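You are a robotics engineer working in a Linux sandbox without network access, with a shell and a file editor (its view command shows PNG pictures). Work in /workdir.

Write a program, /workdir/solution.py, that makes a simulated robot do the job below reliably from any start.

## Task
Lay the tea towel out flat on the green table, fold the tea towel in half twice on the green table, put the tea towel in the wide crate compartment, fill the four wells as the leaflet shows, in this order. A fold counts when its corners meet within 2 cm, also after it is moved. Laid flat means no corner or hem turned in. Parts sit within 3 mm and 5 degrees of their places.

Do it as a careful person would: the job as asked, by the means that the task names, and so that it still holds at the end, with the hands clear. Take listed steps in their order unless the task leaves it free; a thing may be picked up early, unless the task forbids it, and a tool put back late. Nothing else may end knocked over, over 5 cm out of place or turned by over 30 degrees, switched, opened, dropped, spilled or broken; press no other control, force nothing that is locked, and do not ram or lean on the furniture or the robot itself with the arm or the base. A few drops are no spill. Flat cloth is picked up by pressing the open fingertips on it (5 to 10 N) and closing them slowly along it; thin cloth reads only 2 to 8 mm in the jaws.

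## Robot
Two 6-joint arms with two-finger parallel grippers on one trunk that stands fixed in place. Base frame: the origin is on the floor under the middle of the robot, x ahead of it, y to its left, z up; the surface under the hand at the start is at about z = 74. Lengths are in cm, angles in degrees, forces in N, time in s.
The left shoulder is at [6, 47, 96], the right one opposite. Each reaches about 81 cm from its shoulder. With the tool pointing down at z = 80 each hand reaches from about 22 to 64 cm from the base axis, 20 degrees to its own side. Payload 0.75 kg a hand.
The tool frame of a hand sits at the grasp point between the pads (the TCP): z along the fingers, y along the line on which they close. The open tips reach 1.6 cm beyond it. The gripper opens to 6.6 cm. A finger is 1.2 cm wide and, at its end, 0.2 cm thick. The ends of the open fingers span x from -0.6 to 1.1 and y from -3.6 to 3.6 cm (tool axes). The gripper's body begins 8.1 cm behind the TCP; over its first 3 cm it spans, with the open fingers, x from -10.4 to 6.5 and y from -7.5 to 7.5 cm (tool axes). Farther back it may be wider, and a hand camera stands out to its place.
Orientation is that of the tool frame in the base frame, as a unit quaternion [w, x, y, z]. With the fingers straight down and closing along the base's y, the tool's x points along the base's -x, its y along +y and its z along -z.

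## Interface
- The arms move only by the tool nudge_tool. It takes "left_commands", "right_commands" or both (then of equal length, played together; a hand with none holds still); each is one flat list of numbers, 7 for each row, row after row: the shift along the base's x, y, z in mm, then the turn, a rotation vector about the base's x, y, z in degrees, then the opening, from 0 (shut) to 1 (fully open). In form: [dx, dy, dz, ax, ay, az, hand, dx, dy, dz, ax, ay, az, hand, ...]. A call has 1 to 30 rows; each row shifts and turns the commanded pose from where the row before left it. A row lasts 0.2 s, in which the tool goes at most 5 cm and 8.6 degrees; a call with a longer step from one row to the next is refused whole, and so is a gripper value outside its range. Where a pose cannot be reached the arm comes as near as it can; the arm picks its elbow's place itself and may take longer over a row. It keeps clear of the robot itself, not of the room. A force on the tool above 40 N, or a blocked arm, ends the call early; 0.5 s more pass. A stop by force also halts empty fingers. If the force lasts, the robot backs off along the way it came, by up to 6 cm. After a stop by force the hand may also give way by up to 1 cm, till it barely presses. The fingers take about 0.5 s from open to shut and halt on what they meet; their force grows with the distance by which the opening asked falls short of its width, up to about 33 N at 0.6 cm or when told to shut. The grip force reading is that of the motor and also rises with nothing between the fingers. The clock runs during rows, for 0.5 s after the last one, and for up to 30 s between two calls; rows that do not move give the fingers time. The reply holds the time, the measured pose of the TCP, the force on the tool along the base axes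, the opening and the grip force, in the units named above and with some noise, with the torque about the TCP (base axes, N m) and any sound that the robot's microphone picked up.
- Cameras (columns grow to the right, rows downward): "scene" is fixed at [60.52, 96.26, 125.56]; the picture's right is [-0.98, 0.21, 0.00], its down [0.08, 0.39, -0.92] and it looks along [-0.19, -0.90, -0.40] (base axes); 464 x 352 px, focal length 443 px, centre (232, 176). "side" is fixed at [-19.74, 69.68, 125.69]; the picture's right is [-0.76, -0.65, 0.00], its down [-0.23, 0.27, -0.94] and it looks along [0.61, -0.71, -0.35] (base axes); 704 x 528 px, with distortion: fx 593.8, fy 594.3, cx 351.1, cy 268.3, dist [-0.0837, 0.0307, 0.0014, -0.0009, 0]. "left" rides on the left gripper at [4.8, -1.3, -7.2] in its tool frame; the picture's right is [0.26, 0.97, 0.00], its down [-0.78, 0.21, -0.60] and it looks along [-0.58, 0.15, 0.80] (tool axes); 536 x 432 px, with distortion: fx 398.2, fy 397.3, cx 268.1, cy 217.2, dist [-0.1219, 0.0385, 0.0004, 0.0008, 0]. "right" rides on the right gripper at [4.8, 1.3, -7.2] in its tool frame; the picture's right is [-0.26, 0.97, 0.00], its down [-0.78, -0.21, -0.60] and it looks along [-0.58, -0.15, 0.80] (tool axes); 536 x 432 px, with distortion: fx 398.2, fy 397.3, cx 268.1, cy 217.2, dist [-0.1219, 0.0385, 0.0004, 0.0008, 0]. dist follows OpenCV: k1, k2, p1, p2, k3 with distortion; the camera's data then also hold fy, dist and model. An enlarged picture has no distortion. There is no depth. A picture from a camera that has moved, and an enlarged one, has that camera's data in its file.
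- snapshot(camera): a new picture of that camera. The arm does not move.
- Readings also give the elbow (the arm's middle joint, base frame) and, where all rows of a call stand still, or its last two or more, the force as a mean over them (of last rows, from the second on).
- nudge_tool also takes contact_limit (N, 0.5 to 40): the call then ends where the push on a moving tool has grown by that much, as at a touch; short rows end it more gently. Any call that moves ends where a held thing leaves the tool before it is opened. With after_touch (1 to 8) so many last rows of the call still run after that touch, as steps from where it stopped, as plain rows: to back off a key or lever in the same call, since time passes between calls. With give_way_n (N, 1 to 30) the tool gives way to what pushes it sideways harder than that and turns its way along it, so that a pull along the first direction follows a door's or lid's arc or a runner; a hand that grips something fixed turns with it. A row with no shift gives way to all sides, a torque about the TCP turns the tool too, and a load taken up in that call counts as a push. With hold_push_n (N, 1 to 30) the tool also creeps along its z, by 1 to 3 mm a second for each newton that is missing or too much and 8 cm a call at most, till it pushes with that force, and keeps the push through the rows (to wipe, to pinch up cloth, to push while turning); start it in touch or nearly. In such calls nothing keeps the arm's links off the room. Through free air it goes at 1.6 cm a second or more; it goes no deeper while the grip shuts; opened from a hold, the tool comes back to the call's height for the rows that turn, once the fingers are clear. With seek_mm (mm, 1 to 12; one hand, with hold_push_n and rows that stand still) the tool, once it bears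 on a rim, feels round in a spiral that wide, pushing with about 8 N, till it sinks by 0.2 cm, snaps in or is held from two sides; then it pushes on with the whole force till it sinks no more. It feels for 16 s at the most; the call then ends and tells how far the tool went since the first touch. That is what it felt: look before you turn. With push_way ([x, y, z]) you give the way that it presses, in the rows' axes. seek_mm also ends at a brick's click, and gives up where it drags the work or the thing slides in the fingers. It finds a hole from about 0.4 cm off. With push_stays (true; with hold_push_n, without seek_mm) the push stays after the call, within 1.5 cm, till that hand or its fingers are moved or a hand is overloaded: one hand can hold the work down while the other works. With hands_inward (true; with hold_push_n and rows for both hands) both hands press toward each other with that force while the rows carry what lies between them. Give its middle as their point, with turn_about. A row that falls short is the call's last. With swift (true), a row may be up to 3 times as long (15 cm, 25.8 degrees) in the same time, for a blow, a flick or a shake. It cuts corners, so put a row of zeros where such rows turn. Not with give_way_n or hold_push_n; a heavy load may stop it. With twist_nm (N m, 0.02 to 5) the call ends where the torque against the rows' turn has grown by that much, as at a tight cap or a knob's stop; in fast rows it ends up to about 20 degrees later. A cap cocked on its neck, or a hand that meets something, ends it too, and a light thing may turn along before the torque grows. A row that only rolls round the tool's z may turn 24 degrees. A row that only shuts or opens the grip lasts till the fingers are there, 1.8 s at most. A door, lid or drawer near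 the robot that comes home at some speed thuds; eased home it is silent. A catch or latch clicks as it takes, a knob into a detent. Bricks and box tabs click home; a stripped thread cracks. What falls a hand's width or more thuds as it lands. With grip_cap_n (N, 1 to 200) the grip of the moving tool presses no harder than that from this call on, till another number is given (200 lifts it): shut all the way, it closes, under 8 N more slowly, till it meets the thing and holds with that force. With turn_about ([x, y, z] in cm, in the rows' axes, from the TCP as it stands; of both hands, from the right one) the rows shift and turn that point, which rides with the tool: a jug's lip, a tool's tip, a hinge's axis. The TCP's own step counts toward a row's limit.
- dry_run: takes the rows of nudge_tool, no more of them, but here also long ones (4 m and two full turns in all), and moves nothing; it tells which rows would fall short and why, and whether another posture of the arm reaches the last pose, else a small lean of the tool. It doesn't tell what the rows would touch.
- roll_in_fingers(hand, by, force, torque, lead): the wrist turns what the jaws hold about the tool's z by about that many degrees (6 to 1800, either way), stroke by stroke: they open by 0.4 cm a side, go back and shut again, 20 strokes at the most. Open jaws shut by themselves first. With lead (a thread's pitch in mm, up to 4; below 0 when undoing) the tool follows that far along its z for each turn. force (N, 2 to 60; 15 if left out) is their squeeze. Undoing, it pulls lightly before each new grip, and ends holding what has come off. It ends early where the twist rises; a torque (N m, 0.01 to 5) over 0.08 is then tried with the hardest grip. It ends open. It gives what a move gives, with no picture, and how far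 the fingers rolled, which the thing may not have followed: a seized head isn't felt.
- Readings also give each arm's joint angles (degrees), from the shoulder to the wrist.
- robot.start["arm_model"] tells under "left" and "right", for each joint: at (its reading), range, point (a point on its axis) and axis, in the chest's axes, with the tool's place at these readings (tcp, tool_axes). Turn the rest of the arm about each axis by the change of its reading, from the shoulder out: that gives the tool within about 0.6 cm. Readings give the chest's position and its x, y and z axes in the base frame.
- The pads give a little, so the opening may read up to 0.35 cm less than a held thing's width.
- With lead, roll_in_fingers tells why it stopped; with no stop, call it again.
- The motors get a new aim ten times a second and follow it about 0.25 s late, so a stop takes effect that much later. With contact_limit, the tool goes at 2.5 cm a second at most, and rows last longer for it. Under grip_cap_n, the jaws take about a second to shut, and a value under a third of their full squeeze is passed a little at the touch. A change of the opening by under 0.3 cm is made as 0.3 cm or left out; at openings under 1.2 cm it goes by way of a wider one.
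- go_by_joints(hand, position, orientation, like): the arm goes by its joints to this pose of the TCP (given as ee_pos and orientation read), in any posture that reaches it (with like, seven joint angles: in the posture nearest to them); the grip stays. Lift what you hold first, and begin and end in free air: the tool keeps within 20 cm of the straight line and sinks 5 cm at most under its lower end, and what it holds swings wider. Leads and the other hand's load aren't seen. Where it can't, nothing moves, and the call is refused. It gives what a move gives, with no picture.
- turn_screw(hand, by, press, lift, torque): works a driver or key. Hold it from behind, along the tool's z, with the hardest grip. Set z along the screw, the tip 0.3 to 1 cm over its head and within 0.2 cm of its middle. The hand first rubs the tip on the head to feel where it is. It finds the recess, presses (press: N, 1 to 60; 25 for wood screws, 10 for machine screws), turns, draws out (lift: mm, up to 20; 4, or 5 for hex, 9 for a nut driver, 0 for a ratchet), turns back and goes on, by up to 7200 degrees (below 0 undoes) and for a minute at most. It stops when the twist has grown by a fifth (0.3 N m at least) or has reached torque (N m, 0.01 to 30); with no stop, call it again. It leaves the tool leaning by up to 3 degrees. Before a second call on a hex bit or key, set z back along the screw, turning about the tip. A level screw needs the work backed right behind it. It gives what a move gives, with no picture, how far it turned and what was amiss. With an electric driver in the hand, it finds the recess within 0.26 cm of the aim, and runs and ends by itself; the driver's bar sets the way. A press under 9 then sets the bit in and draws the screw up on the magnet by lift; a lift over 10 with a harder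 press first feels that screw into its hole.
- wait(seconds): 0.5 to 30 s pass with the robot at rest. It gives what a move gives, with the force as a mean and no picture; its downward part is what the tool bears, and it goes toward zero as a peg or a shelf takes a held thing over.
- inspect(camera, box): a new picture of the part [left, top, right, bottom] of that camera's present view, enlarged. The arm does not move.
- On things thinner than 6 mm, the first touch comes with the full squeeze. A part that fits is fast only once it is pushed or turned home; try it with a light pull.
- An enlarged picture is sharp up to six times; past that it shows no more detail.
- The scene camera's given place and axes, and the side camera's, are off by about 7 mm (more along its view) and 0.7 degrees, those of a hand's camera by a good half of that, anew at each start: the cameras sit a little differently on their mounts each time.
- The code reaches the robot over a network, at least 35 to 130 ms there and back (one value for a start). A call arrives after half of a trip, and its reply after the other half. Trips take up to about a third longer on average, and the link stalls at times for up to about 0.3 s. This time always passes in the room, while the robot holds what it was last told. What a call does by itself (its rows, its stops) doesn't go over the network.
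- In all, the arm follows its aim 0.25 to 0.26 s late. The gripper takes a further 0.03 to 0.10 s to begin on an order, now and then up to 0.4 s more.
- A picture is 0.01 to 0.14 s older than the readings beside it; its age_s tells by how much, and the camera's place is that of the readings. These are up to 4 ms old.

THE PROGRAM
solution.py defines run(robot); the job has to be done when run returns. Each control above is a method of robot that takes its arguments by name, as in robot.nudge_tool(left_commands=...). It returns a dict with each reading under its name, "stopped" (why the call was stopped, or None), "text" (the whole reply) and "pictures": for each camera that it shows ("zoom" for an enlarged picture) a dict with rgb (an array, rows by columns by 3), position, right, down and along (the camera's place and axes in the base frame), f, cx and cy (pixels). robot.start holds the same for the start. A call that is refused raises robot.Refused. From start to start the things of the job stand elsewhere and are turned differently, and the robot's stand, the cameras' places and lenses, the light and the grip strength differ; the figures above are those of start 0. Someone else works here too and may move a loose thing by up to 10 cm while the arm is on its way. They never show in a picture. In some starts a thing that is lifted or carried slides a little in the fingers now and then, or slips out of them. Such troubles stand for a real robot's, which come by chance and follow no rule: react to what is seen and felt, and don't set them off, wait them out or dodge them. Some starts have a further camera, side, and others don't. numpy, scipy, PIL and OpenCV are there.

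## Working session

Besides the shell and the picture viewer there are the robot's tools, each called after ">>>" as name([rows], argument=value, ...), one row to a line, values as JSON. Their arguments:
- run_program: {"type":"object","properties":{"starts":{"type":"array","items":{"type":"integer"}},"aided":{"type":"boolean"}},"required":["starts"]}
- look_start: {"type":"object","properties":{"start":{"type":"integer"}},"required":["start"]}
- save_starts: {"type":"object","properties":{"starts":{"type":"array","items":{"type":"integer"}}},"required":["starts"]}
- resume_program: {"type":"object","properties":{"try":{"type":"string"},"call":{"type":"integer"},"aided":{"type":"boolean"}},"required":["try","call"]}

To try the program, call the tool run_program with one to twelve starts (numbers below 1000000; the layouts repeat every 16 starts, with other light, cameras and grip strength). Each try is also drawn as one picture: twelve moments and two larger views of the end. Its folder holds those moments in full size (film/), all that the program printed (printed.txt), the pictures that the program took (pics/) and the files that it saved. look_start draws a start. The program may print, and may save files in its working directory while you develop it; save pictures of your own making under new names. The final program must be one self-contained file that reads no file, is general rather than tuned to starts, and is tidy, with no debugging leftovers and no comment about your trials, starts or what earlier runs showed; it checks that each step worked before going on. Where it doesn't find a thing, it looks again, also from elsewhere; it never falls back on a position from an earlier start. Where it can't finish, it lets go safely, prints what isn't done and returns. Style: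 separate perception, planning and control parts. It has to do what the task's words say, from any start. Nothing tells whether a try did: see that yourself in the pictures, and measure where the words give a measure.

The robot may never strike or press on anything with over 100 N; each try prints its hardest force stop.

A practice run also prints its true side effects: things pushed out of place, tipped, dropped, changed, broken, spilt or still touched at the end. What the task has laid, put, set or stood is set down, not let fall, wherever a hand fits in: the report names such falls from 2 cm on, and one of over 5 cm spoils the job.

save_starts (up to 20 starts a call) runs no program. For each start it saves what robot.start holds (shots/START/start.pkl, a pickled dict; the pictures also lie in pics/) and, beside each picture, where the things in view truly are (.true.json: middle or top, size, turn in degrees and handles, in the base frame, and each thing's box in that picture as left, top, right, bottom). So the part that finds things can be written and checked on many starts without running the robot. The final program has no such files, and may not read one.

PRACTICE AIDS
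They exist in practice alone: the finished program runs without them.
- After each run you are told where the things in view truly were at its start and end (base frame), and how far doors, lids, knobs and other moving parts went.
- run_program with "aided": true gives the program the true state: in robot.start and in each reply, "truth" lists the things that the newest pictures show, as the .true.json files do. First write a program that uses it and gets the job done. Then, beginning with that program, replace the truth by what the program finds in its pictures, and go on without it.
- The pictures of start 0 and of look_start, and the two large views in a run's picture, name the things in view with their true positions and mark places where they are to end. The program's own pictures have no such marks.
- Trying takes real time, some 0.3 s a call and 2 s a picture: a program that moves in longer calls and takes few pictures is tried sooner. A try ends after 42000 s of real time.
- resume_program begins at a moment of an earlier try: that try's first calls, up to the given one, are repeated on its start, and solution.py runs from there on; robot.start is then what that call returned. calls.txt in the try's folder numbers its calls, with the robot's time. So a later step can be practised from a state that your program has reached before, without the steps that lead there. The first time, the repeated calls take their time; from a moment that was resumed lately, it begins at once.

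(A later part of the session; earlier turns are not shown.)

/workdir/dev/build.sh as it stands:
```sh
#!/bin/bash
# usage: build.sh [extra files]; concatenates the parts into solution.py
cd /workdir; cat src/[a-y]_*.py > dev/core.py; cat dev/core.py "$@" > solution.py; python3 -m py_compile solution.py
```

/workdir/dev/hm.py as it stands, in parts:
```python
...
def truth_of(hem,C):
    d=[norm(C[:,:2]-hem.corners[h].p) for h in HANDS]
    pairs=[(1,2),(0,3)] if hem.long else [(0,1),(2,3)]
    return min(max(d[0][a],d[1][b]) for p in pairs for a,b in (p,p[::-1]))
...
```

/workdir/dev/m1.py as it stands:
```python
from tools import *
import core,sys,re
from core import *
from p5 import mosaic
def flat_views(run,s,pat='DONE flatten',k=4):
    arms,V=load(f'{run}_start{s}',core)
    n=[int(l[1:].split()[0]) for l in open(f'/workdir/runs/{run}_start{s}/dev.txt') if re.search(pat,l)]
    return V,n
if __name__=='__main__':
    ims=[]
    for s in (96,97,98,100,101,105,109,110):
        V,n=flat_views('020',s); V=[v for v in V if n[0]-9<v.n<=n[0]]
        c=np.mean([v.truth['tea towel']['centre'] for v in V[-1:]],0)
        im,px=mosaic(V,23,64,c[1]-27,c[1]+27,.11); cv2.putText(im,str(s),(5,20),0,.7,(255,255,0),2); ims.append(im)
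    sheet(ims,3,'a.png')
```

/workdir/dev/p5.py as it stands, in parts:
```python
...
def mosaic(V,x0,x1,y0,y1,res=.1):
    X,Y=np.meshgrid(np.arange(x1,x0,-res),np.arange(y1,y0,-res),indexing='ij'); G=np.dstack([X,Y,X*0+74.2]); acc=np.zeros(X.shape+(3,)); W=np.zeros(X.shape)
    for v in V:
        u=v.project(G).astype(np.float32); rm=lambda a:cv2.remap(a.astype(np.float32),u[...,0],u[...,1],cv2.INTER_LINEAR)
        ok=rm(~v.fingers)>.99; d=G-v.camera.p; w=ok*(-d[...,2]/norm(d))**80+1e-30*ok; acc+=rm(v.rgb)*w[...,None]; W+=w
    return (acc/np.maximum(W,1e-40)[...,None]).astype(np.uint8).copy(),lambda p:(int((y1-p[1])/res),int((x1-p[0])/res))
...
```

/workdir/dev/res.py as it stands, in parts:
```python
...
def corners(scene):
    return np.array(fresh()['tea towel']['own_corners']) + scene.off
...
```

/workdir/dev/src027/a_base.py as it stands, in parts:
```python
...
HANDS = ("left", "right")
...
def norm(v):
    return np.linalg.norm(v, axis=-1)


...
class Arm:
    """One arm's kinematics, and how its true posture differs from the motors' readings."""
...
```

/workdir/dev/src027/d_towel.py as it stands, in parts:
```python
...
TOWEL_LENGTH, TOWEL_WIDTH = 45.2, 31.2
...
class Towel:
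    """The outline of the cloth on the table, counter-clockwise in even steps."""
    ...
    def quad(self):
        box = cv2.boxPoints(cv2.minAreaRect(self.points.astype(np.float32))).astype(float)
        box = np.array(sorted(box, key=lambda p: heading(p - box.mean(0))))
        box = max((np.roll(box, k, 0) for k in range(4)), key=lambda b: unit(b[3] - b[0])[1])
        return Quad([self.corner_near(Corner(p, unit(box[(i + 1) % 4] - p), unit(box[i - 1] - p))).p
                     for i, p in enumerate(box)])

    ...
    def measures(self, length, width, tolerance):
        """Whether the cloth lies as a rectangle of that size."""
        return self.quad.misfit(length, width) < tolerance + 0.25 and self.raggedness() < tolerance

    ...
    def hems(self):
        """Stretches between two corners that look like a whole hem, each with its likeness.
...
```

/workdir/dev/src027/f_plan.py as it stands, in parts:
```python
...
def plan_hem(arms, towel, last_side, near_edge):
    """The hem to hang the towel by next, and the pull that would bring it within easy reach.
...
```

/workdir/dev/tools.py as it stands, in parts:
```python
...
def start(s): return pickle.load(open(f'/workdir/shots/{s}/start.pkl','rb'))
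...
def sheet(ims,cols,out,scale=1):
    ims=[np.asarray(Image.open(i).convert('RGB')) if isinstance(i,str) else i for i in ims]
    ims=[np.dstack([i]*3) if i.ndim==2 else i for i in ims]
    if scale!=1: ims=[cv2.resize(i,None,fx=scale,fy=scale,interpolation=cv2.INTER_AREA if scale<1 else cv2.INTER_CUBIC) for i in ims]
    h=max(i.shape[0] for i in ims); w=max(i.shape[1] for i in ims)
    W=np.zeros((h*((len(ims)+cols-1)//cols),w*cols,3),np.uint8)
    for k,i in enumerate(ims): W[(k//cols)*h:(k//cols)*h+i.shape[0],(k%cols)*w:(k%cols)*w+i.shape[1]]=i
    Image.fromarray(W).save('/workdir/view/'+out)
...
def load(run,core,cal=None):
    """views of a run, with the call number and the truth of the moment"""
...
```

```bash
cd /workdir/dev; cat > w5.py <<'E'
"""insertions: true offset from the well at hover, tip errors and forces"""
import sys,re,ast,glob,pickle,numpy as np
np.set_printoptions(precision=2,suppress=True,linewidth=200,sign=' ',floatmode='fixed')
W={'candle tin':9.6,'wax melt bar':2.55,'matchbox':-3.5,'oil bottle':-9.75}
vec=lambda s:np.array(s.replace(',',' ').split(),float)
for d in sorted(x for r in sys.argv[1:] for x in glob.glob(f'/workdir/runs/{r}_start*')):
    T=open(d+'/dev.txt').read().splitlines()
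    if not any('over well' in l for l in T): continue
    L=pickle.load(open(d+'/log.pkl','rb')); out=''
    for l in T:
        m=re.search(r'over well r tip \[(.*?)\] err \[(.*?)\].* F \[(.*?)\]',l)
        if m:
            if out: print(out)
            tip0,e0,f0=map(vec,m.groups())
        m=re.search(r'\[(\d+).*\] hover (.*?) \[(.*?)\] yaw (\S+) tilt (\S+)',l)
        if m:
            c=[t for t in L[int(m.group(1))][2]['truth'] if 'crate' in t['name'] and 'yaw' in t][0]; a=np.radians(c['yaw']+90)
            w=np.array(c['centre'][:2])+np.array([[np.cos(a),-np.sin(a)],[np.sin(a),np.cos(a)]])@[W[m.group(2)],-10.55]
            out=f"{d[-12:]} {m.group(2)[:6]} off {vec(m.group(3))[:2]-w} err {e0} t{m.group(5)}"
        m=re.search(r'sunk r tip \[(.*?)\] err \[(.*?)\].* F \[(.*?)\]',l)
        if m: out+=f" |{vec(m.group(2))} dF{vec(m.group(3))[2]-f0[2]:5.1f}"
        m=re.search(r'final .* \[(.*?)\] yaw (\S+) tilt (\S+)',l)
        if m and out: print(out,'->',vec(m.group(1))[2],m.group(3)); out=''
    if out: print(out)
E
python3 w5.py 027 026 025 | cut -c1-160
```

```text
Traceback (most recent call last):
  File "/workdir/dev/w5.py", line 18, in <module>
    w=np.array(c['centre'][:2])+np.array([[np.cos(a),-np.sin(a)],[np.sin(a),np.cos(a)]])@[W[m.group(2)],-10.55]
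               ~^^^^^^^^^^
KeyError: 'centre'
```

```bash
cd /workdir/dev; sed -i "s/if 'crate' in t\['name'\] and 'yaw' in t/if 'crate' in t['name'] and 'centre' in t/" w5.py; python3 w5.py 027 026 025 024 023 022 2>&1| cut -c1-160
```

```text
025_start128 candle off [ 0.00  0.15] err [ 0.00  0.06 -0.21] t0 |[ 0.12 -0.12  0.70] dF  8.6
025_start128 candle off [-0.20  0.05] err [-0.05 -0.02 -0.05] t1 |[-0.07 -0.10  0.01] dF  0.8 |[-0.10 -0.09  0.07] dF  3.7 -> 78.2 0
025_start128 wax me off [ 0.35  0.25] err [ 0.10  0.11 -0.08] t2 |[ 0.15  0.06  0.41] dF 11.3
025_start128 wax me off [ 0.35  0.35] err [ 0.16  0.13  0.02] t4 |[ 0.38 -0.04  0.66] dF 11.1
025_start128 wax me off [ 0.35  0.15] err [-0.15 -0.05 -0.10] t3 |[-0.16 -0.03  0.52] dF  9.3
025_start128 wax me off [-0.15  0.15] err [-0.07  0.00 -0.05] t3 |[ 0.20 -0.03  0.31] dF  4.4 |[ 0.16 -0.04  0.20] dF  5.6 -> 79.1 0
025_start128 matchb off [ 0.10 -0.05] err [-0.06 -0.02 -0.00] t1 |[ 0.11 -0.00  0.62] dF 16.7
025_start128 matchb off [-0.10  0.15] err [-0.24  0.08 -0.14] t2 |[ 0.00 -0.04  0.52] dF 14.5
025_start128 matchb off [ 0.60  0.15] err [ 0.05  0.08  0.01] t2 |[ 0.22 -0.03  0.66] dF 13.4
025_start128 matchb off [-0.20  0.05] err [-0.05  0.03 -0.09] t2 |[ 0.04 -0.05  0.18] dF  1.7 |[ 0.08 -0.06  0.15] dF  1.4 -> 78.2 0
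025_start128 oil bo off [-0.15 -0.05] err [-0.10  0.05 -0.09] t2 |[ 0.01 -0.05 -0.02] dF  2.6 |[ 0.03 -0.05  0.12] dF  3.0 -> 79.2 0
025_start130 candle off [ 0.00  0.05] err [-0.07 -0.04  0.08] t0 |[ 0.26 -0.03  0.61] dF 11.4
025_start130 candle off [-0.10  0.05] err [ 0.03 -0.02 -0.02] t1 |[ 0.05 -0.03  0.15] dF  2.5 |[ 0.08 -0.03  0.19] dF  6.3 -> 78.2 0
025_start130 wax me off [ 0.15 -0.05] err [-0.01  0.01 -0.03] t1 |[ 0.00  0.01 -0.01] dF -0.2 |[ 0.04  0.03  0.02] dF -0.3 -> 79.1 0
025_start130 matchb off [ 0.10 -0.25] err [ 0.02  0.06  0.10] t2 |[-0.12  0.12 -0.14] dF  4.7 |[ 0.02  0.18 -0.08] dF  5.0 -> 78.2 0
025_start130 oil bo off [ 0.05 -0.15] err [ 0.03  0.01 -0.06] t1 |[ 0.01 -0.01  0.02] dF  0.9 |[ 0.08 -0.01  0.12] dF  7.0 -> 79.2 0
025_start137 candle off [ 0.00 -0.05] err [-0.00  0.08 -0.04] t1 |[-0.01  0.05  0.03] dF  2.1 |[ 0.03  0.04  0.04] dF  2.7 -> 78.2 0
025_start137 wax me off [-0.05 -0.15] err [ 0.02  0.01  0.02] t0 |[ 0.20  0.03  0.50] dF  9.6
025_start137 wax me off [-0.05 -0.15] err [-0.10  0.08 -0.13] t1 |[ 0.14  0.01  0.50] dF  9.2
025_start137 wax me off [ 0.45 -0.05] err [ 0.14  0.05 -0.06] t0 |[ 0.27  0.05  0.77] dF 18.1
025_start137 wax me off [-0.35  0.15] err [-0.20  0.11  0.06] t3 |[ 0.15 -0.04 -0.02] dF  5.6 |[ 0.17 -0.07 -0.07] dF  5.8 -> 79.1 0
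025_start137 matchb off [ 0.00 -0.25] err [-0.00 -0.04 -0.01] t1 |[ 0.19 -0.03  0.60] dF 17.3
025_start137 matchb off [-0.10 -0.15] err [-0.04  0.04  0.03] t1 |[ 0.17 -0.03  0.54] dF 13.7
025_start137 matchb off [ 0.30 -0.15] err [ 0.01 -0.05  0.02] t0 |[ 0.12 -0.10  0.67] dF 21.1
025_start137 matchb off [-0.30 -0.05] err [-0.01  0.03 -0.03] t1 |[ 0.13 -0.06  0.53] dF 13.6
025_start137 matchb off [-0.10  0.15] err [-0.01 -0.07 -0.03] t2 |[ 0.13 -0.11  0.04] dF -0.1 |[ 0.03 -0.11  0.02] dF  0.4 -> 78.2 0
025_start137 oil bo off [-0.15 -0.05] err [ 0.01  0.15 -0.13] t2 |[ 0.09  0.11  0.01] dF  2.6 |[ 0.06  0.09  0.06] dF  3.6 -> 79.2 0
025_start139 candle off [ 0.00  0.15] err [-0.03  0.06  0.01] t0 |[ 0.02 -0.03  0.14] dF  7.9 |[-0.01 -0.02  0.13] dF  7.6 -> 78.2 0
025_start139 wax me off [ 0.25  0.05] err [ 0.00  0.13 -0.07] t1 |[-0.23  0.01  0.05] dF  2.7 |[-0.21  0.01 -0.02] dF  2.1 -> 79.1 0
025_start139 matchb off [ 0.20  0.15] err [ 0.04  0.10 -0.02] t1 |[-0.21 -0.62  0.25] dF 11.3 |[ 0.08 -0.69  0.48] dF 10.4 -> 78.8 45
025_start139 oil bo off [ 0.23  0.18] err [ 0.15  0.05  0.06] t0 |[ 0.08  0.02  0.00] dF  4.8 |[ 0.08  0.03  0.23] dF 15.1 -> 79.2 0
027_start162 candle off [ 0.09  0.02] err [ 0.05 -0.07 -0.06] t0 |[ 0.07 -0.07  0.14] dF  2.7 |[ 0.16 -0.14  0.15] dF  5.7 -> 78.2 0
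027_start162 wax me off [ 0.33 -0.01] err [ 0.12  0.11  0.20] t2 |[ 0.04  0.07  0.60] dF 12.1
027_start162 wax me off [-0.05 -0.05] err [ 0.07  0.12  0.10] t1 |[ 0.46  0.12  0.86] dF 16.8
027_start162 wax me off [ 0.25 -0.15] err [-0.03 -0.04 -0.17] t0 |[ 0.19 -0.06  0.80] dF 17.1
027_start162 wax me off [-0.45 -0.25] err [ 0.02 -0.04 -0.04] t1 |[ 0.38 -0.04  0.58] dF 14.9
027_start162 wax me off [-0.45  0.35] err [-0.27  0.23 -0.17] t3 |[ 0.11 -0.16  0.51] dF 10.4
027_start162 wax me off [ 0.03 -0.61] err [-0.02 -0.03  0.02] t2 |[ 0.16  0.28  0.52] dF 14.8
027_start162 wax me off [ 0.03 -0.21] err [ 0.04 -0.11 -0.07] t1 |[ 0.11 -0.01  0.07] dF  3.2 |[ 0.15 -0.03  0.12] dF  2.9 -> 79.1 0
027_start163 candle off [-0.10  0.05] err [-0.17  0.03  0.07] t0 |[ 0.32  0.04  0.81] dF 13.3
027_start163 candle off [ 0.00 -0.15] err [-0.08 -0.10 -0.05] t0 |[ 0.11 -0.02  0.13] dF  1.9 |[ 0.08 -0.02  0.08] dF  1.4 -> 78.2 0
027_start163 wax me off [-0.25 -0.05] err [-0.13  0.11 -0.07] t1 |[ 0.04  0.15  0.03] dF  0.7 |[ 0.12  0.15  0.08] dF  1.8 -> 79.1 0
027_start163 matchb off [-0.10 -0.25] err [-0.05 -0.04 -0.01] t1 |[ 0.00 -0.05  0.03] dF  1.1 |[-0.01 -0.03  0.04] dF  1.3 -> 78.2 0
027_start163 oil bo off [-0.05  0.05] err [-0.00  0.05 -0.03] t0 |[-0.04  0.05  0.09] dF  4.6 |[ 0.04  0.01  0.04] dF  7.1 -> 79.2 0
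027_start165 candle off [-0.10 -0.15] err [-0.03 -0.11  0.15] t1 |[ 0.16  0.02  0.23] dF  2.0 |[ 0.04  0.01  0.06] dF  1.2 -> 78.2 0
027_start165 wax me off [ 0.15 -0.15] err [-0.07 -0.00 -0.14] t1 |[-0.06  0.12  0.25] dF  5.4 |[-0.03  0.12  0.21] dF  6.1 -> 79.1 0
027_start165 matchb off [-0.10 -0.25] err [-0.03 -0.04 -0.08] t2 |[ 0.04  0.00 -0.03] dF  3.3 |[-0.02 -0.01 -0.10] dF  2.6 -> 78.2 0
027_start165 oil bo off [ 0.15 -0.05] err [ 0.19  0.08 -0.02] t1 |[ 0.07  0.10  0.10] dF  3.6 |[ 0.13  0.12  0.12] dF  4.1 -> 79.2 0
027_start167 candle off [-0.50  0.05] err [-0.41 -0.02 -0.20] t3 |[-0.25 -0.07 -0.06] dF  5.3 |[-0.20 -0.13  0.11] dF  8.9 -> 78.2 0
027_start167 wax me off [-0.05 -0.05] err [-0.20  0.04 -0.19] t1 |[ 0.12 -0.01  0.54] dF 10.4
027_start167 wax me off [ 0.05 -0.05] err [ 0.03 -0.07  0.01] t0 |[-0.03  0.04 -0.07] dF  0.3 |[-0.05  0.03 -0.10] dF  0.4 -> 79.1 0
027_start167 matchb off [ 0.00  0.35] err [-0.06  0.24 -0.12] t1 |[ 0.08 -0.04  0.66] dF 15.7
027_start167 matchb off [-0.10  0.15] err [-0.18  0.04 -0.04] t1 |[ 0.28 -0.14  0.72] dF 16.9
027_start167 matchb off [ 0.20  0.15] err [-0.14  0.02 -0.08] t2 |[ 0.06 -0.13  0.64] dF 17.9
027_start167 matchb off [-0.30  0.15] err [-0.04 -0.10 -0.12] t3 |[ 0.24 -0.16  0.19] dF  2.4 |[ 0.19 -0.20  0.23] dF  2.2 -> 78.2 0
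027_start167 oil bo off [-0.25  0.05] err [-0.26  0.04 -0.13] t1 |[ 0.09 -0.01  0.20] dF  6.8 |[ 0.13 -0.04  0.17] dF  5.8 -> 79.2 0
027_start171 candle off [ 0.04 -0.19] err [ 0.10 -0.16 -0.06] t0 |[ 0.07 -0.18  0.23] dF  3.7 |[-0.06 -0.16  0.17] dF  3.7 -> 78.2 0
027_start171 wax me off [-0.22 -0.15] err [-0.14 -0.02 -0.08] t1 |[-0.03 -0.05  0.65] dF 11.0
027_start171 wax me off [-0.32  0.25] err [-0.20  0.24 -0.18] t3 |[ 0.29 -0.14  0.55] dF  9.3
027_start171 wax me off [ 0.18 -0.05] err [-0.02 -0.03 -0.17] t1 |[-0.04  0.02 -0.10] dF  5.6 |[-0.05  0.01 -0.02] dF  6.6 -> 79.1 0
027_start171 matchb off [-0.07  0.17] err [-0.02  0.03 -0.06] t1 |[ 0.11 -0.05 -0.09] dF  1.7 |[-0.00 -0.02 -0.02] dF  0.9 -> 78.2 0
027_start171 oil bo off [-0.42 -0.02] err [-0.36  0.06 -0.27] t1 |[ 0.54 -0.15  0.39] dF 11.6 |[ 0.54 -0.21  0.52] dF 13.9 -> 80.4 23
027_start173 candle off [ 0.00 -0.15] err [-0.07 -0.03 -0.26] t0 |[ 0.02  0.04  0.06] dF  5.7 |[-0.01  0.05  0.03] dF  5.4 -> 78.2 0
027_start173 wax me off [ 0.05 -0.15] err [ 0.01  0.01 -0.03] t1 |[-0.04  0.09  0.05] dF  6.0 |[ 0.00  0.08  0.04] dF  6.4 -> 79.1 0
027_start173 matchb off [ 0.00 -0.15] err [-0.01 -0.03 -0.04] t0 |[-0.02 -0.02  0.01] dF  2.1 |[-0.05 -0.02 -0.02] dF  2.8 -> 78.2 0
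027_start173 oil bo off [-0.15 -0.45] err [-0.07 -0.09  0.11] t1 |[ 0.13  0.05  0.11] dF  7.3 |[ 0.08  0.07  0.07] dF  7.5 -> 79.2 0
```

```bash
cd /workdir/dev; cat r5.py; cat k2.py; cat hm.py; cat mkseen.py; python3 k2.py 027 161 166 174 | cut -c1-200
```

```text
"""r5.py run_start:call ... : what was seen at a 'seen' line, with the chosen hem and true corners"""
from m1 import *
import ast
ims=[]
for a in sys.argv[1:]:
    run,k=a.split(':'); run=run.replace('_','_start'); arms,V=load(run,core); L=open(f'/workdir/runs/{run}/dev.txt').read().splitlines(); c=0
    lo,hi=map(int,k.split('-'))
    for i,l in enumerate(L):
        if ' seen ' in l:
            c+=1
            if not lo<=c<=hi: continue
            n=int(l[1:].split()[0]); W=[v for v in V if n-7<v.n<=n and v.opening>6]; m=re.search(r'\] is open (\S+) top (\S+) (\[\[.*\]\])',L[i+1]); C=np.array(ast.literal_eval(m.group(3))); y=np.mean(ast.literal_eval(re.search(r'seen (\[\[.*\]\])',l).group(1)),0)[1]
            im,px=mosaic(W,20,74,y-28,y+28,.15); cv2.putText(im,f'{run[9:]} {n}',(5,20),0,.7,(255,255,0),2)
            for j,p in enumerate(C): cv2.putText(im,str(j),px(p),0,.6,(0,0,255),2); cv2.circle(im,px(p),2,(0,0,255),-1)
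            for x in L[i+2:i+4]:
                if '] hem ' in x:
                    for p in re.findall(r'array\(\[(.*?)\]',x): cv2.circle(im,px(np.array(p.split(','),float)),7,(0,0,0),2)
            ims.append(im)
sheet(ims,4,'a.png')
import sys,re,ast,numpy as np
run=sys.argv[1]
for s in sys.argv[2:]:
    L=open(f'/workdir/runs/{run}_start{s}/dev.txt').read().splitlines(); pin=None; kind='heap'; ops=[]
    for i,l in enumerate(L):
        if 'UNFOLD' in l: kind='unfold'
        m=re.search(r'\] pinched open (\S+) top (\S+) (\[\[.*\]\])',l)
        if m: pin=np.array(ast.literal_eval(m.group(3)))
        m=re.search(r'\] held [lr] tip \[(.*?)\].* op (\S+)',l)
        if m: ops=(ops+[(np.array(m.group(1).split(),float),float(m.group(2)))])[-2:]
        m=re.search(r'\] held open (\S+) top (\S+) (\[\[.*\]\])',l)
        if m: H=np.array(ast.literal_eval(m.group(3))); n=int(l[1:].split()[0])
        m=re.search(r'\] ironed open (\S+) top (\S+) (\[\[.*\]\])',l)
        if m and len(ops)==2 and ops[0][0][1]>ops[1][0][1]+20:
            C=np.array(ast.literal_eval(m.group(3))); d=lambda a,b:np.linalg.norm(C[a]-C[b])
            ks=[np.argmin(np.linalg.norm(H-t,axis=1)) for t,_ in ops]
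            print(s,n,kind,'near' if ops[0][0][0]<43 else 'far ',ks,'op',[o for _,o in ops],'corner-tip',*[np.round((H[k]-t),1) for k,(t,_) in zip(ks,ops)],'open',m.group(1),'W L%.1f R%.1f'%(d(2,3),d(0,1)),'top',m.group(2)); kind='again'; ops=[]
"""how well the hem choice does on cached states"""
from m1 import *
def towels(test):
    for f in sorted(glob.glob('/tmp/states/*.pkl')):
        for s in pickle.load(open(f,'rb')):
            if test(s):
                try: s['towel']=Towel(s['views'],np.array([s['ne']+.8,-50]),np.array([78,s['le']-1.5]),s['blocks'])
                except Failure: continue
                yield s
def truth_of(hem,C):
    d=[norm(C[:,:2]-hem.corners[h].p) for h in HANDS]
    pairs=[(1,2),(0,3)] if hem.long else [(0,1),(2,3)]
    return min(max(d[0][a],d[1][b]) for p in pairs for a,b in (p,p[::-1]))
if __name__=='__main__':
    for s in towels(lambda s:s['stage'] in('flatten','clear_table') and s['open']<.8):
        t=s['towel']; H=sorted(t.hems(),key=lambda h:-h[0]-h[1].long*(1+.4*h[1].side))
        print(s['run'].replace('start',''),s['n'],'A%.0f'%t.area,' '.join('%s%.1f%s'%('L' if h.long else 'S',k,'ok' if e<2.5 else '~' if e<6 else 'X') for k,h in H[:4] for e in [truth_of(h,s['C'])]))
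"""cache the top views (red, cloth, bare) of every state seen while flattening"""
from m1 import *
import ast,os
def states(run):
    arms,V=load(run,core); L=open(f'/workdir/runs/{run}/dev.txt').read().splitlines(); stage=''; last=0; out=[]
    m=[re.search(r'crate \[(.*?)\] (\S+) leaflet \[(.*?)\] edges (\S+) (\S+)',l) for l in L]; m=[x for x in m if x][0]
    crate=CRATE.resting(np.array(m.group(1).split(),float),float(m.group(2))); leaf=LEAFLET.resting(np.array(m.group(3).split(),float),0); ne,le=float(m.group(4)),float(m.group(5))
    for i,l in enumerate(L):
        if not re.match(r'\[\d+ ',l): continue
        n=int(l[1:].split()[0])
        if 'STAGE' in l: stage=l.split()[4]
        if ' seen ' in l:
            t=re.search(r'\] is open (\S+) top (\S+) (\[\[.*\]\])',L[i+1]); W=[v for v in V if last<v.n<=n and v.opening>6]
            if t and W:
                T=W[-1].truth; B=[STAND,block_of(CRATE,crate),block_of(LEAFLET,leaf)]+[Block(T[k]['centre'],T[k]['yaw'],np.array(T[k]['size'])/2+.8,80) for k in ('candle tin','wax melt bar','blue matchbox','small oil bottle') if k in T]
                for v in W: v.truth=None; v.cached=(None,None)
                out.append(dict(run=run,n=n,stage=stage,views=W,blocks=B,ne=ne,le=le,open=float(t.group(1)),C=np.array(ast.literal_eval(t.group(3)))))
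        if re.search(r'\] (seen|ironed|opened|level|STAGE|DONE|pinched|held|FAILURE)',l): last=n
    return out
for pat in sys.argv[1:]:
    for d in sorted(glob.glob(f'/workdir/runs/{pat}_start*')):
        run=d.split('/')[-1]
        try: S=states(run)
        except Exception as e: print(run,e); continue
        os.makedirs('/tmp/states',exist_ok=True); pickle.dump(S,open(f'/tmp/states/{run}.pkl','wb'))
161 142 heap near [np.int64(2), np.int64(1)] op [0.19, 0.19] corner-tip [-1.1  0.9 -2.9] [ 1.7 -2.  -3.9] open 0.87 W L30.2 R17.9 top 76.9
161 178 again far  [np.int64(3), np.int64(0)] op [0.24, 0.22] corner-tip [ 1.   2.5 -1.5] [ 0.5 -2.4 -1.2] open 0.98 W L31.3 R27.7 top 75.0
161 210 again near [np.int64(2), np.int64(1)] op [0.19, 0.24] corner-tip [-2.4  0.8 -0.8] [-0.1  0.4  0.4] open 1.0 W L31.5 R28.0 top 74.8
161 247 again far  [np.int64(3), np.int64(0)] op [0.22, 0.22] corner-tip [ 0.7  2.8 -1.3] [ 1.4 -1.9 -1.1] open 0.99 W L31.4 R28.2 top 74.7
161 316 again far  [np.int64(3), np.int64(0)] op [0.22, 0.22] corner-tip [ 0.7  2.6 -1.5] [ 1.8 -1.5 -0.9] open 1.0 W L31.3 R28.2 top 75.0
161 385 again far  [np.int64(3), np.int64(0)] op [0.22, 0.22] corner-tip [ 0.3  2.8 -1.5] [ 1.5 -1.9 -1.2] open 1.0 W L31.5 R28.4 top 74.8
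161 433 again near [np.int64(2), np.int64(1)] op [0.22, 0.19] corner-tip [-2.2  1.8 -0.8] [-0.1 -2.3 -1.9] open 1.0 W L31.6 R27.9 top 75.2
161 468 again far  [np.int64(3), np.int64(0)] op [0.22, 0.22] corner-tip [ 0.7  2.7 -1.6] [ 0.9 -2.2 -1.1] open 1.0 W L31.6 R27.7 top 75.0
166 148 heap far  [np.int64(3), np.int64(0)] op [0.4, 0.21] corner-tip [ 0.3 -1.5 -1.3] [ 0.9 -2.6 -0.4] open 0.4 W L5.2 R30.3 top 79.3
166 192 again far  [np.int64(3), np.int64(0)] op [0.55, 0.2] corner-tip [-0.2 -3.8 -0.5] [ 1.2 -2.3 -1.1] open 0.44 W L3.4 R30.0 top 78.4
166 236 again far  [np.int64(3), np.int64(0)] op [0.37, 0.21] corner-tip [ 0.4 -3.7 -1.5] [ 1.7 -1.6 -1.1] open 0.42 W L5.2 R29.1 top 79.4
166 282 again far  [np.int64(2), np.int64(0)] op [0.42, 0.2] corner-tip [-0.2 -3.5  2.2] [ 1.4 -1.7 -1.3] open 0.45 W L4.5 R29.6 top 79.4
166 327 again far  [np.int64(2), np.int64(0)] op [0.31, 0.24] corner-tip [2.4 3.8 2.3] [ 1.1 -2.2 -1.1] open 0.52 W L10.8 R27.3 top 77.7
166 372 again near [np.int64(2), np.int64(1)] op [0.25, 0.22] corner-tip [-1.3  2.1 -0.7] [-1.2 -3.3 -0.9] open 0.92 W L27.4 R29.8 top 75.8
166 407 again far  [np.int64(3), np.int64(0)] op [0.22, 0.21] corner-tip [ 1.5  1.7 -0.7] [ 1.5 -1.7 -1.3] open 0.97 W L29.9 R30.9 top 75.4
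```

```bash
cd /workdir/dev; ./build.sh; python3 r5.py 027_174:1-2 027_166:1-6 027_161:1-4; grep -e hem -e FAIL -e REPIN -e gathered /workdir/runs/027_start174/dev.txt | cut -c1-170 | head -12
```

```text
[32 39s 123r] FAILURE the candle tin is not where it was ['clear_table', 'shift', 'transfer', 'pick']
[99 128s 332r] hem short 1 [array([38.25, -5.62]), array([ 61.16, -14.47])] 33.75 pull [-12.16   0.  ]
[108 141s 423r] gathered {'l': 0.36, 'r': 0.23}
[108 141s 423r] REPINCH ['left']
[120 159s 594r] gathered {'l': 0.23}
[132 177s 762r] FAILURE the towel is not where it was ['flatten', 'take_long_hem', 'take_trailing_corner', 'pinch', 'aim_by_hem']
[137 185s 810r] FAILURE the towel is not in sight ['flatten', 'see_heap', 'see_towel', 'outline', '__init__']
[149 196s 846r] FAILURE the towel is not in sight ['flatten', 'see_heap', 'see_towel', 'outline', '__init__']
```

View /workdir/view/a.png

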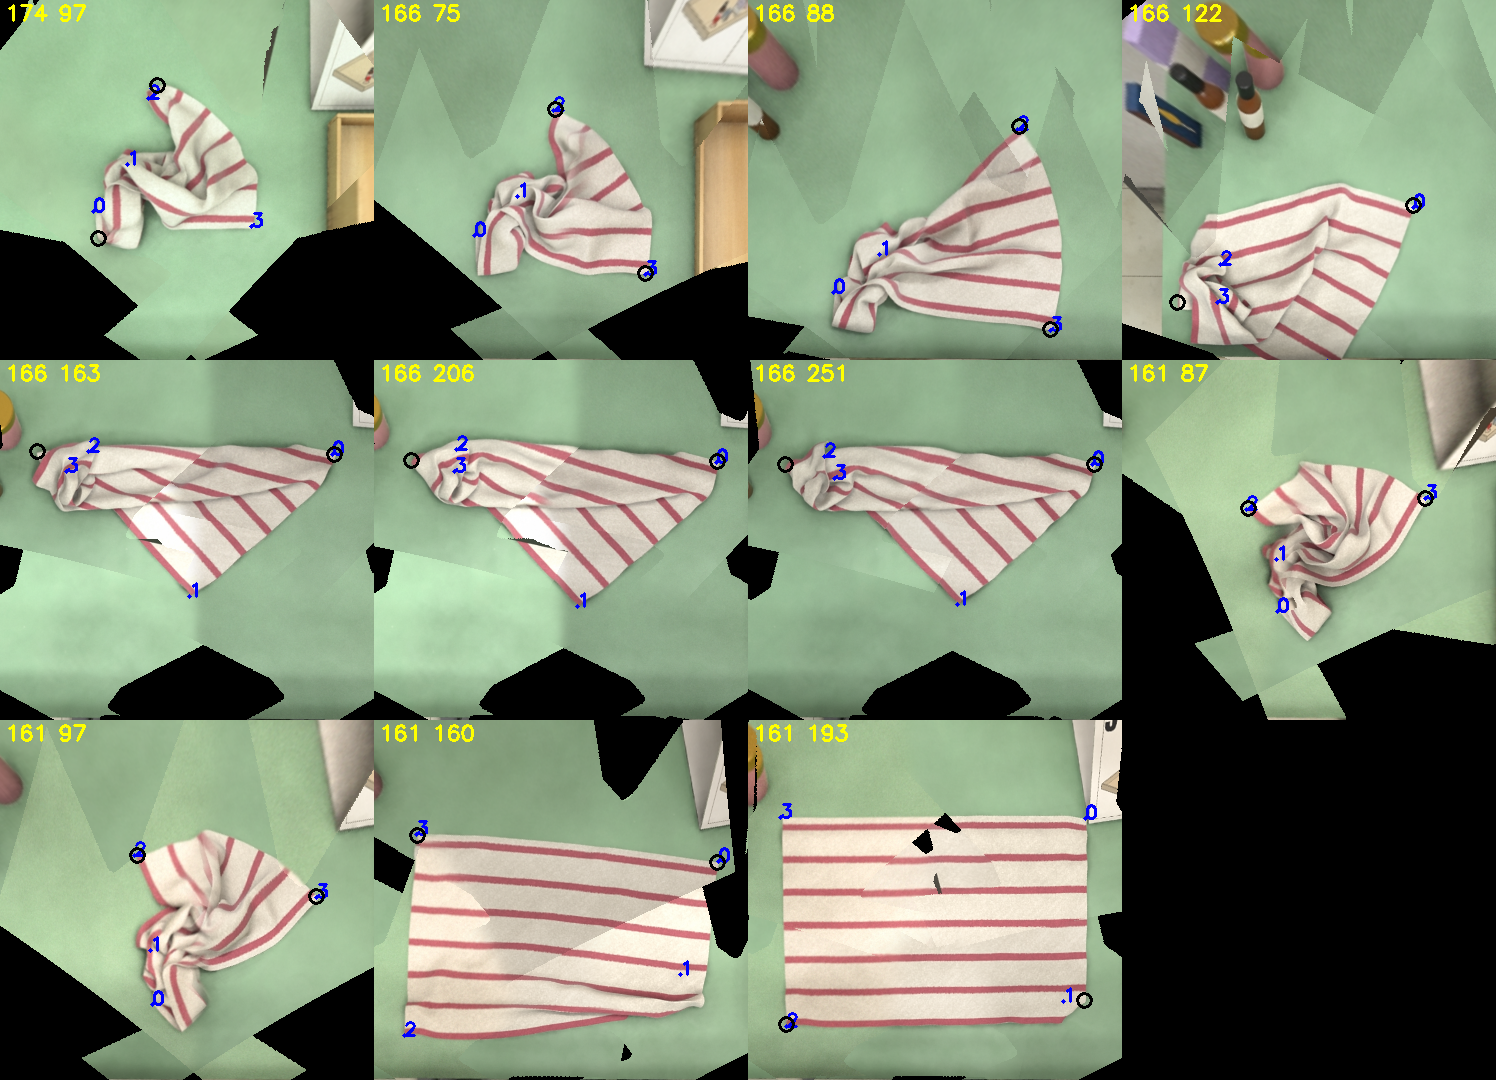

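```bash
cd /workdir/dev; ls /tmp/states /tmp/states_old | tr '\n' ' '; du -sh /tmp/states*; cat m1.py; free -g | head -2; df -h /tmp | tail -1
```

```text
/tmp/states: 027_start160.pkl 027_start161.pkl 027_start162.pkl 027_start163.pkl 027_start164.pkl 027_start165.pkl 027_start166.pkl 027_start167.pkl 027_start168.pkl 027_start171.pkl 027_start173.pkl 027_start174.pkl  /tmp/states_old: 020_start100.pkl 020_start101.pkl 020_start102.pkl 020_start104.pkl 020_start105.pkl 020_start106.pkl 020_start107.pkl 020_start109.pkl 020_start110.pkl 020_start96.pkl 020_start97.pkl 020_start98.pkl 024_start112.pkl 024_start113.pkl 024_start114.pkl 024_start115.pkl 024_start116.pkl 024_start118.pkl 024_start120.pkl 024_start121.pkl 024_start122.pkl 024_start124.pkl 024_start125.pkl 024_start126.pkl 025_start128.pkl 025_start129.pkl 025_start130.pkl 025_start131.pkl 025_start132.pkl 025_start133.pkl 025_start134.pkl 025_start135.pkl 025_start137.pkl 025_start139.pkl 025_start141.pkl 025_start142.pkl 026_start144.pkl 026_start145.pkl 026_start146.pkl 026_start147.pkl 026_start148.pkl 026_start149.pkl 026_start150.pkl 026_start151.pkl 026_start153.pkl 026_start154.pkl 026_start157.pkl 026_start158.pkl 246M	/tmp/states
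866M	/tmp/states_old
from tools import *
import core,sys,re
from core import *
from p5 import mosaic
def flat_views(run,s,pat='DONE flatten',k=4):
    arms,V=load(f'{run}_start{s}',core)
    n=[int(l[1:].split()[0]) for l in open(f'/workdir/runs/{run}_start{s}/dev.txt') if re.search(pat,l)]
    return V,n
if __name__=='__main__':
    ims=[]
    for s in (96,97,98,100,101,105,109,110):
        V,n=flat_views('020',s); V=[v for v in V if n[0]-9<v.n<=n[0]]
        c=np.mean([v.truth['tea towel']['centre'] for v in V[-1:]],0)
        im,px=mosaic(V,23,64,c[1]-27,c[1]+27,.11); cv2.putText(im,str(s),(5,20),0,.7,(255,255,0),2); ims.append(im)
    sheet(ims,3,'a.png')
               total        used        free      shared  buff/cache   available
Mem:               3           0           1           0           1           3
/dev/vda        252G   18G   64G  23% /
```

```bash
cd /workdir/dev; cat > mktow.py <<'E'
"""cache Towel outlines (without views' heavy parts) for all states that are not flat"""
from m1 import *
import os
out=[]
for f in sorted(glob.glob('/tmp/states*/*.pkl')):
    for s in pickle.load(open(f,'rb')):
        if s['stage'] not in('flatten','clear_table'): continue
        try: t=Towel(s['views'],np.array([s['ne']+.8,-50]),np.array([78,s['le']-1.5]),s['blocks'])
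        except Failure: continue
        c=t.centre; im,px=mosaic(s['views'],c[0]-25,c[0]+25,c[1]-28,c[1]+28,.2)
        d=dict(t.__dict__); d['views']=None
        out.append(dict(run=s['run'].replace('start',''),n=s['n'],C=s['C'],open=s['open'],ne=s['ne'],le=s['le'],blocks=[(b.normals,b.offsets) for b in s['blocks']],t=d,im=im,c=c))
pickle.dump(out,open('/workdir/dev/tows.pkl','wb')); print(len(out))
E
time python3 mktow.py; sed -n 1,30p p5.py
```

```text
315
from tools import *
import core,time,sys
from core import *
N=('candle tin','wax melt bar','blue matchbox','small oil bottle'); ims=[]; res=.1
def mosaic(V,x0,x1,y0,y1,res=.1):
    X,Y=np.meshgrid(np.arange(x1,x0,-res),np.arange(y1,y0,-res),indexing='ij'); G=np.dstack([X,Y,X*0+74.2]); acc=np.zeros(X.shape+(3,)); W=np.zeros(X.shape)
    for v in V:
        u=v.project(G).astype(np.float32); rm=lambda a:cv2.remap(a.astype(np.float32),u[...,0],u[...,1],cv2.INTER_LINEAR)
        ok=rm(~v.fingers)>.99; d=G-v.camera.p; w=ok*(-d[...,2]/norm(d))**80+1e-30*ok; acc+=rm(v.rgb)*w[...,None]; W+=w
    return (acc/np.maximum(W,1e-40)[...,None]).astype(np.uint8).copy(),lambda p:(int((y1-p[1])/res),int((x1-p[0])/res))
if __name__=='__main__':
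  for s in [0,1,2,3,4,5,8,9,12,13,14,15]:
    arms,V=load(f'005_start{s}',core); V=V[:20]; T=truth(s); c=np.array(T['tea towel']['centre']); c0=T['green table']['top']
    top=TopView(V,(15,-90),(92,62),.3); ne=find_near_edge(top)
    B=[Block((c0[0]-12.95,c0[1]-30),0,CRATE_SIZE/2,77.6)]+[Block(T[n]['centre'],T[n]['yaw'],np.array(T[n]['size'])/2+.5,80) for n in N]
    V=sorted(V,key=lambda v:norm(v.camera.p[:2]-c[:2]))[:4]; t0=time.time()
    t=Towel(V,(ne+.7,-45),(80,c0[1]+58),B); H=sorted(t.hems(),key=lambda h:-h[0]); h=H[0][1]; C=np.array(T['tea towel']['own_corners'])[:,:2]
    print(s,'near %.1f'%(ne-c0[0]+34),'%.1fs'%(time.time()-t0),[('%.1f'%a,b.length) for a,b in H[:3]],h.corners['left'].p-C[2],h.corners['right'].p-C[3],t.unseen())
    im,px=mosaic(V,c[0]-21,c[0]+21,c[1]-24,c[1]+22)
    for p,se,st in zip(t.points,t.seen,t.striped[0]): cv2.circle(im,px(p),1,(0,0,255) if not se else (255,255,0) if st else (0,255,0))
    for k in h.corners.values(): cv2.line(im,px(k.p),px(k.p+k.a*5),(255,0,255),2); cv2.line(im,px(k.p),px(k.p+k.b*3),(0,255,255),2)
    ims.append(im)
  sheet(ims,4,'a.png')
real	2m8.395s
user	2m9.271s
sys	0m2.805s
```

```bash
cd /workdir/dev; cat > hm2.py <<'E'
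"""hem choice on cached outlines: hm2.py [show bad]"""
from m1 import *
from hm import truth_of
def all_states():
    for s in pickle.load(open('/workdir/dev/tows.pkl','rb')):
        t=Towel.__new__(Towel); t.__dict__.update(s['t']); s['towel']=t; yield s
ARMS={h:Arm(h,start(0)) for h in HANDS}
def draw(s,hem,txt):
    im=s['im'].copy(); c=s['c']; px=lambda p:(int((c[1]+28-p[1])/.2),int((c[0]+25-p[0])/.2))
    for j,p in enumerate(s['C']): cv2.putText(im,str(j),px(p),0,.5,(0,0,255),2)
    if hem:
        for h,k in hem.corners.items(): cv2.circle(im,px(k.p),6,(0,0,0) if h=='left' else (255,0,255),2)
    cv2.putText(im,f"{s['run']} {s['n']} {txt}",(3,14),0,.45,(255,255,0),1); return im
if __name__=='__main__':
    ims=[]; tally={}
    for s in all_states():
        t=s['towel']
        if t.measures(TOWEL_LENGTH,TOWEL_WIDTH,1.1): continue
        try: hem,pull=plan_hem(ARMS,t,[],s['ne']) if 'taken' in plan_hem.__code__.co_varnames else plan_hem(ARMS,t,None,s['ne'])
        except Failure: hem=None
        e=truth_of(hem,s['C']) if hem else 99
        k=('none' if not hem else 'L' if hem.long else 'S')+('ok' if e<2.5 else '~' if e<6 else 'X'); tally[k]=tally.get(k,0)+1
        if e>=6: ims.append(draw(s,hem,k+' %.1f'%[l for l,h in t.hems() if h.length==hem.length and h.long==hem.long and norm(h.corners['left'].p-hem.corners['left'].p)<.01][0] if hem else k))
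    print(tally); sheet(ims[:48],7,'a.png')
E
python3 hm2.py
```

```text
{'Sok': 107, 'Lok': 100, 'L~': 25, 'LX': 6, 'S~': 17, 'SX': 13}
```

View /workdir/view/a.png

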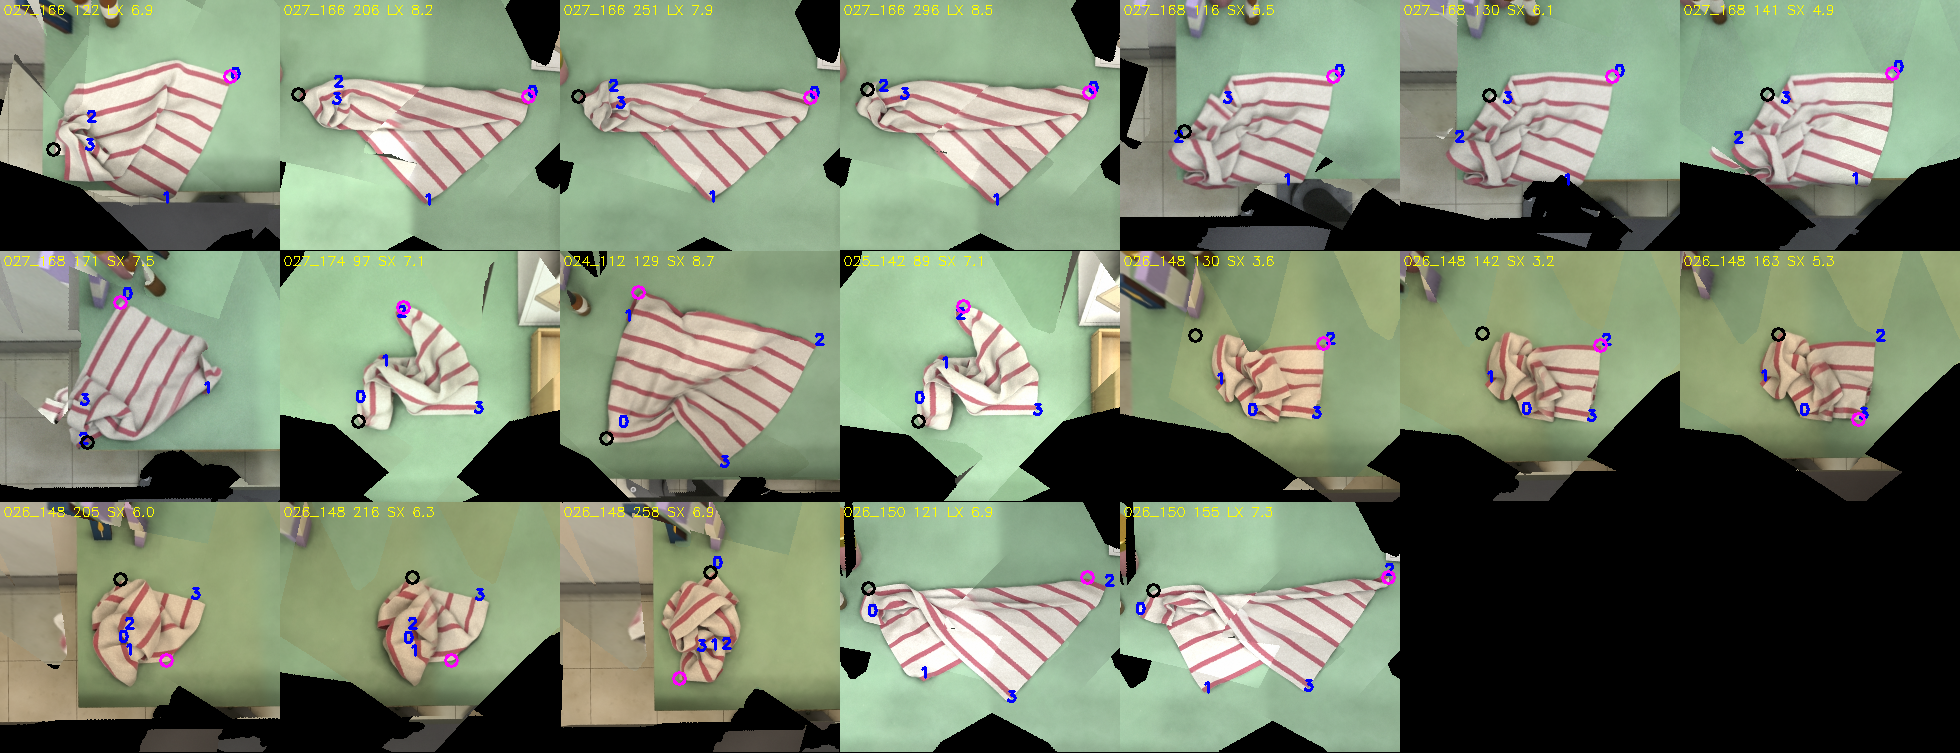

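```bash
cd /workdir/dev; python3 - <<'E'
from hm2 import *
runs={}
for s in all_states():
    if s['open']<.8: continue
    C=s['C']; t=s['towel']; d=lambda a,b:norm(C[a]-C[b])
    Q=t.quad.corners; e=[norm(Q-c[:2]).min() for c in C]; k=int(np.argmax(e))
    runs.setdefault(s['run'],[]).append('%.2f:c%d=%.1f'%(s['open'],k,e[k]))
for r in sorted(runs): print(r,*runs[r])
E
```

```text
020_100 0.99:c3=1.1
020_101 0.95:c3=1.3
020_102 0.94:c1=6.6 0.89:c3=2.4 0.88:c3=2.4 0.84:c0=1.8 0.83:c0=2.1
020_104 0.90:c1=11.3 0.88:c1=11.2 0.84:c1=11.9
020_105 0.97:c1=0.7
020_106 0.85:c1=5.9 0.85:c1=4.0 0.86:c1=4.5
020_109 0.98:c2=1.0
020_110 0.97:c3=1.1
020_96 0.98:c2=0.9
020_97 0.96:c2=1.8 0.99:c1=1.0
020_98 0.97:c3=1.3
024_112 0.83:c1=5.7 0.89:c0=4.2 0.90:c1=4.2
024_113 0.81:c0=9.9 0.95:c2=0.6 0.95:c3=0.9
024_114 0.97:c3=4.8 0.93:c3=4.2 0.93:c3=3.8
024_115 0.89:c0=9.4 0.96:c1=1.1 1.00:c1=0.9
024_116 0.91:c3=3.7 1.00:c1=0.6
024_120 1.00:c2=0.6
024_122 0.94:c1=5.0 1.00:c1=5.0
024_124 0.98:c1=0.7
025_128 0.94:c3=0.6 1.00:c2=0.7
025_129 0.96:c3=5.9 0.95:c3=3.1 0.98:c3=1.6
025_130 0.98:c3=0.3
025_131 0.96:c0=0.8 0.99:c1=4.5 0.99:c1=4.4 0.91:c2=3.4 0.98:c1=1.3
025_132 0.94:c3=5.9 0.97:c3=6.0 0.80:c2=0.9 0.93:c2=3.5 0.87:c3=3.4
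025_133 0.95:c3=1.6 0.95:c3=1.6 0.87:c1=6.4 0.95:c3=1.6 0.91:c0=2.1
025_134 0.88:c3=1.1 0.89:c1=4.2 0.84:c0=6.4
025_135 0.91:c1=14.4 1.00:c0=0.3
025_137 0.88:c3=0.4 1.00:c3=0.4
025_139 0.83:c1=5.6 0.97:c3=8.8 1.00:c3=0.6
025_141 0.87:c2=3.9 0.85:c2=9.7 0.84:c2=3.6 0.90:c3=7.9
025_142 0.94:c0=0.8
026_144 0.97:c1=0.6 1.00:c1=0.4 1.00:c2=0.4
026_145 1.00:c2=0.5 0.98:c0=1.0 0.82:c1=8.0 0.99:c0=0.9 0.98:c3=1.1 1.00:c3=1.1
026_146 0.81:c1=13.5 0.99:c1=1.0 1.00:c3=0.4 1.00:c3=0.5
026_147 0.97:c3=1.0 1.00:c2=0.7 0.99:c3=0.7 0.86:c1=4.6 0.88:c1=4.0
026_149 0.81:c1=6.1 0.99:c2=1.4 0.85:c1=4.8 0.87:c0=10.6 0.86:c1=4.8
026_150 0.99:c1=0.7 0.97:c1=2.2
026_151 0.98:c2=1.5 0.84:c3=5.2 0.99:c3=0.6 0.97:c1=3.0 0.98:c1=3.4 0.92:c1=2.3
026_153 0.98:c2=0.7 1.00:c3=0.5 0.92:c2=6.1 1.00:c3=0.5 1.00:c3=0.3
026_154 0.96:c2=1.2 0.86:c2=2.7 0.86:c2=6.3 0.94:c3=1.9 0.98:c3=1.0 0.99:c1=3.1
026_157 0.96:c1=1.3 0.94:c1=2.0 0.95:c1=1.4 0.91:c0=2.1 0.82:c1=0.9
026_158 0.90:c1=8.1 0.86:c0=0.7 0.99:c0=0.7
027_160 0.95:c1=0.8 0.99:c0=0.6
027_161 0.87:c1=12.6 0.98:c1=10.7 1.00:c1=4.6 0.99:c1=9.8 0.99:c1=4.9 1.00:c1=9.5 0.98:c1=4.8 1.00:c1=9.6 1.00:c1=4.4 1.00:c1=4.6
027_162 0.99:c1=0.6 0.98:c0=0.7 1.00:c1=0.5
027_163 0.99:c3=0.7
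027_164 0.92:c1=0.7 1.00:c3=0.7
027_165 0.85:c1=15.2 0.99:c3=0.8
027_166 0.92:c3=1.0 0.97:c0=0.5
027_167 0.97:c0=0.6
027_168 0.89:c1=6.2 0.97:c1=1.6 1.00:c3=0.3
027_171 0.99:c2=2.2 1.00:c3=0.8
027_173 1.00:c1=0.5
```

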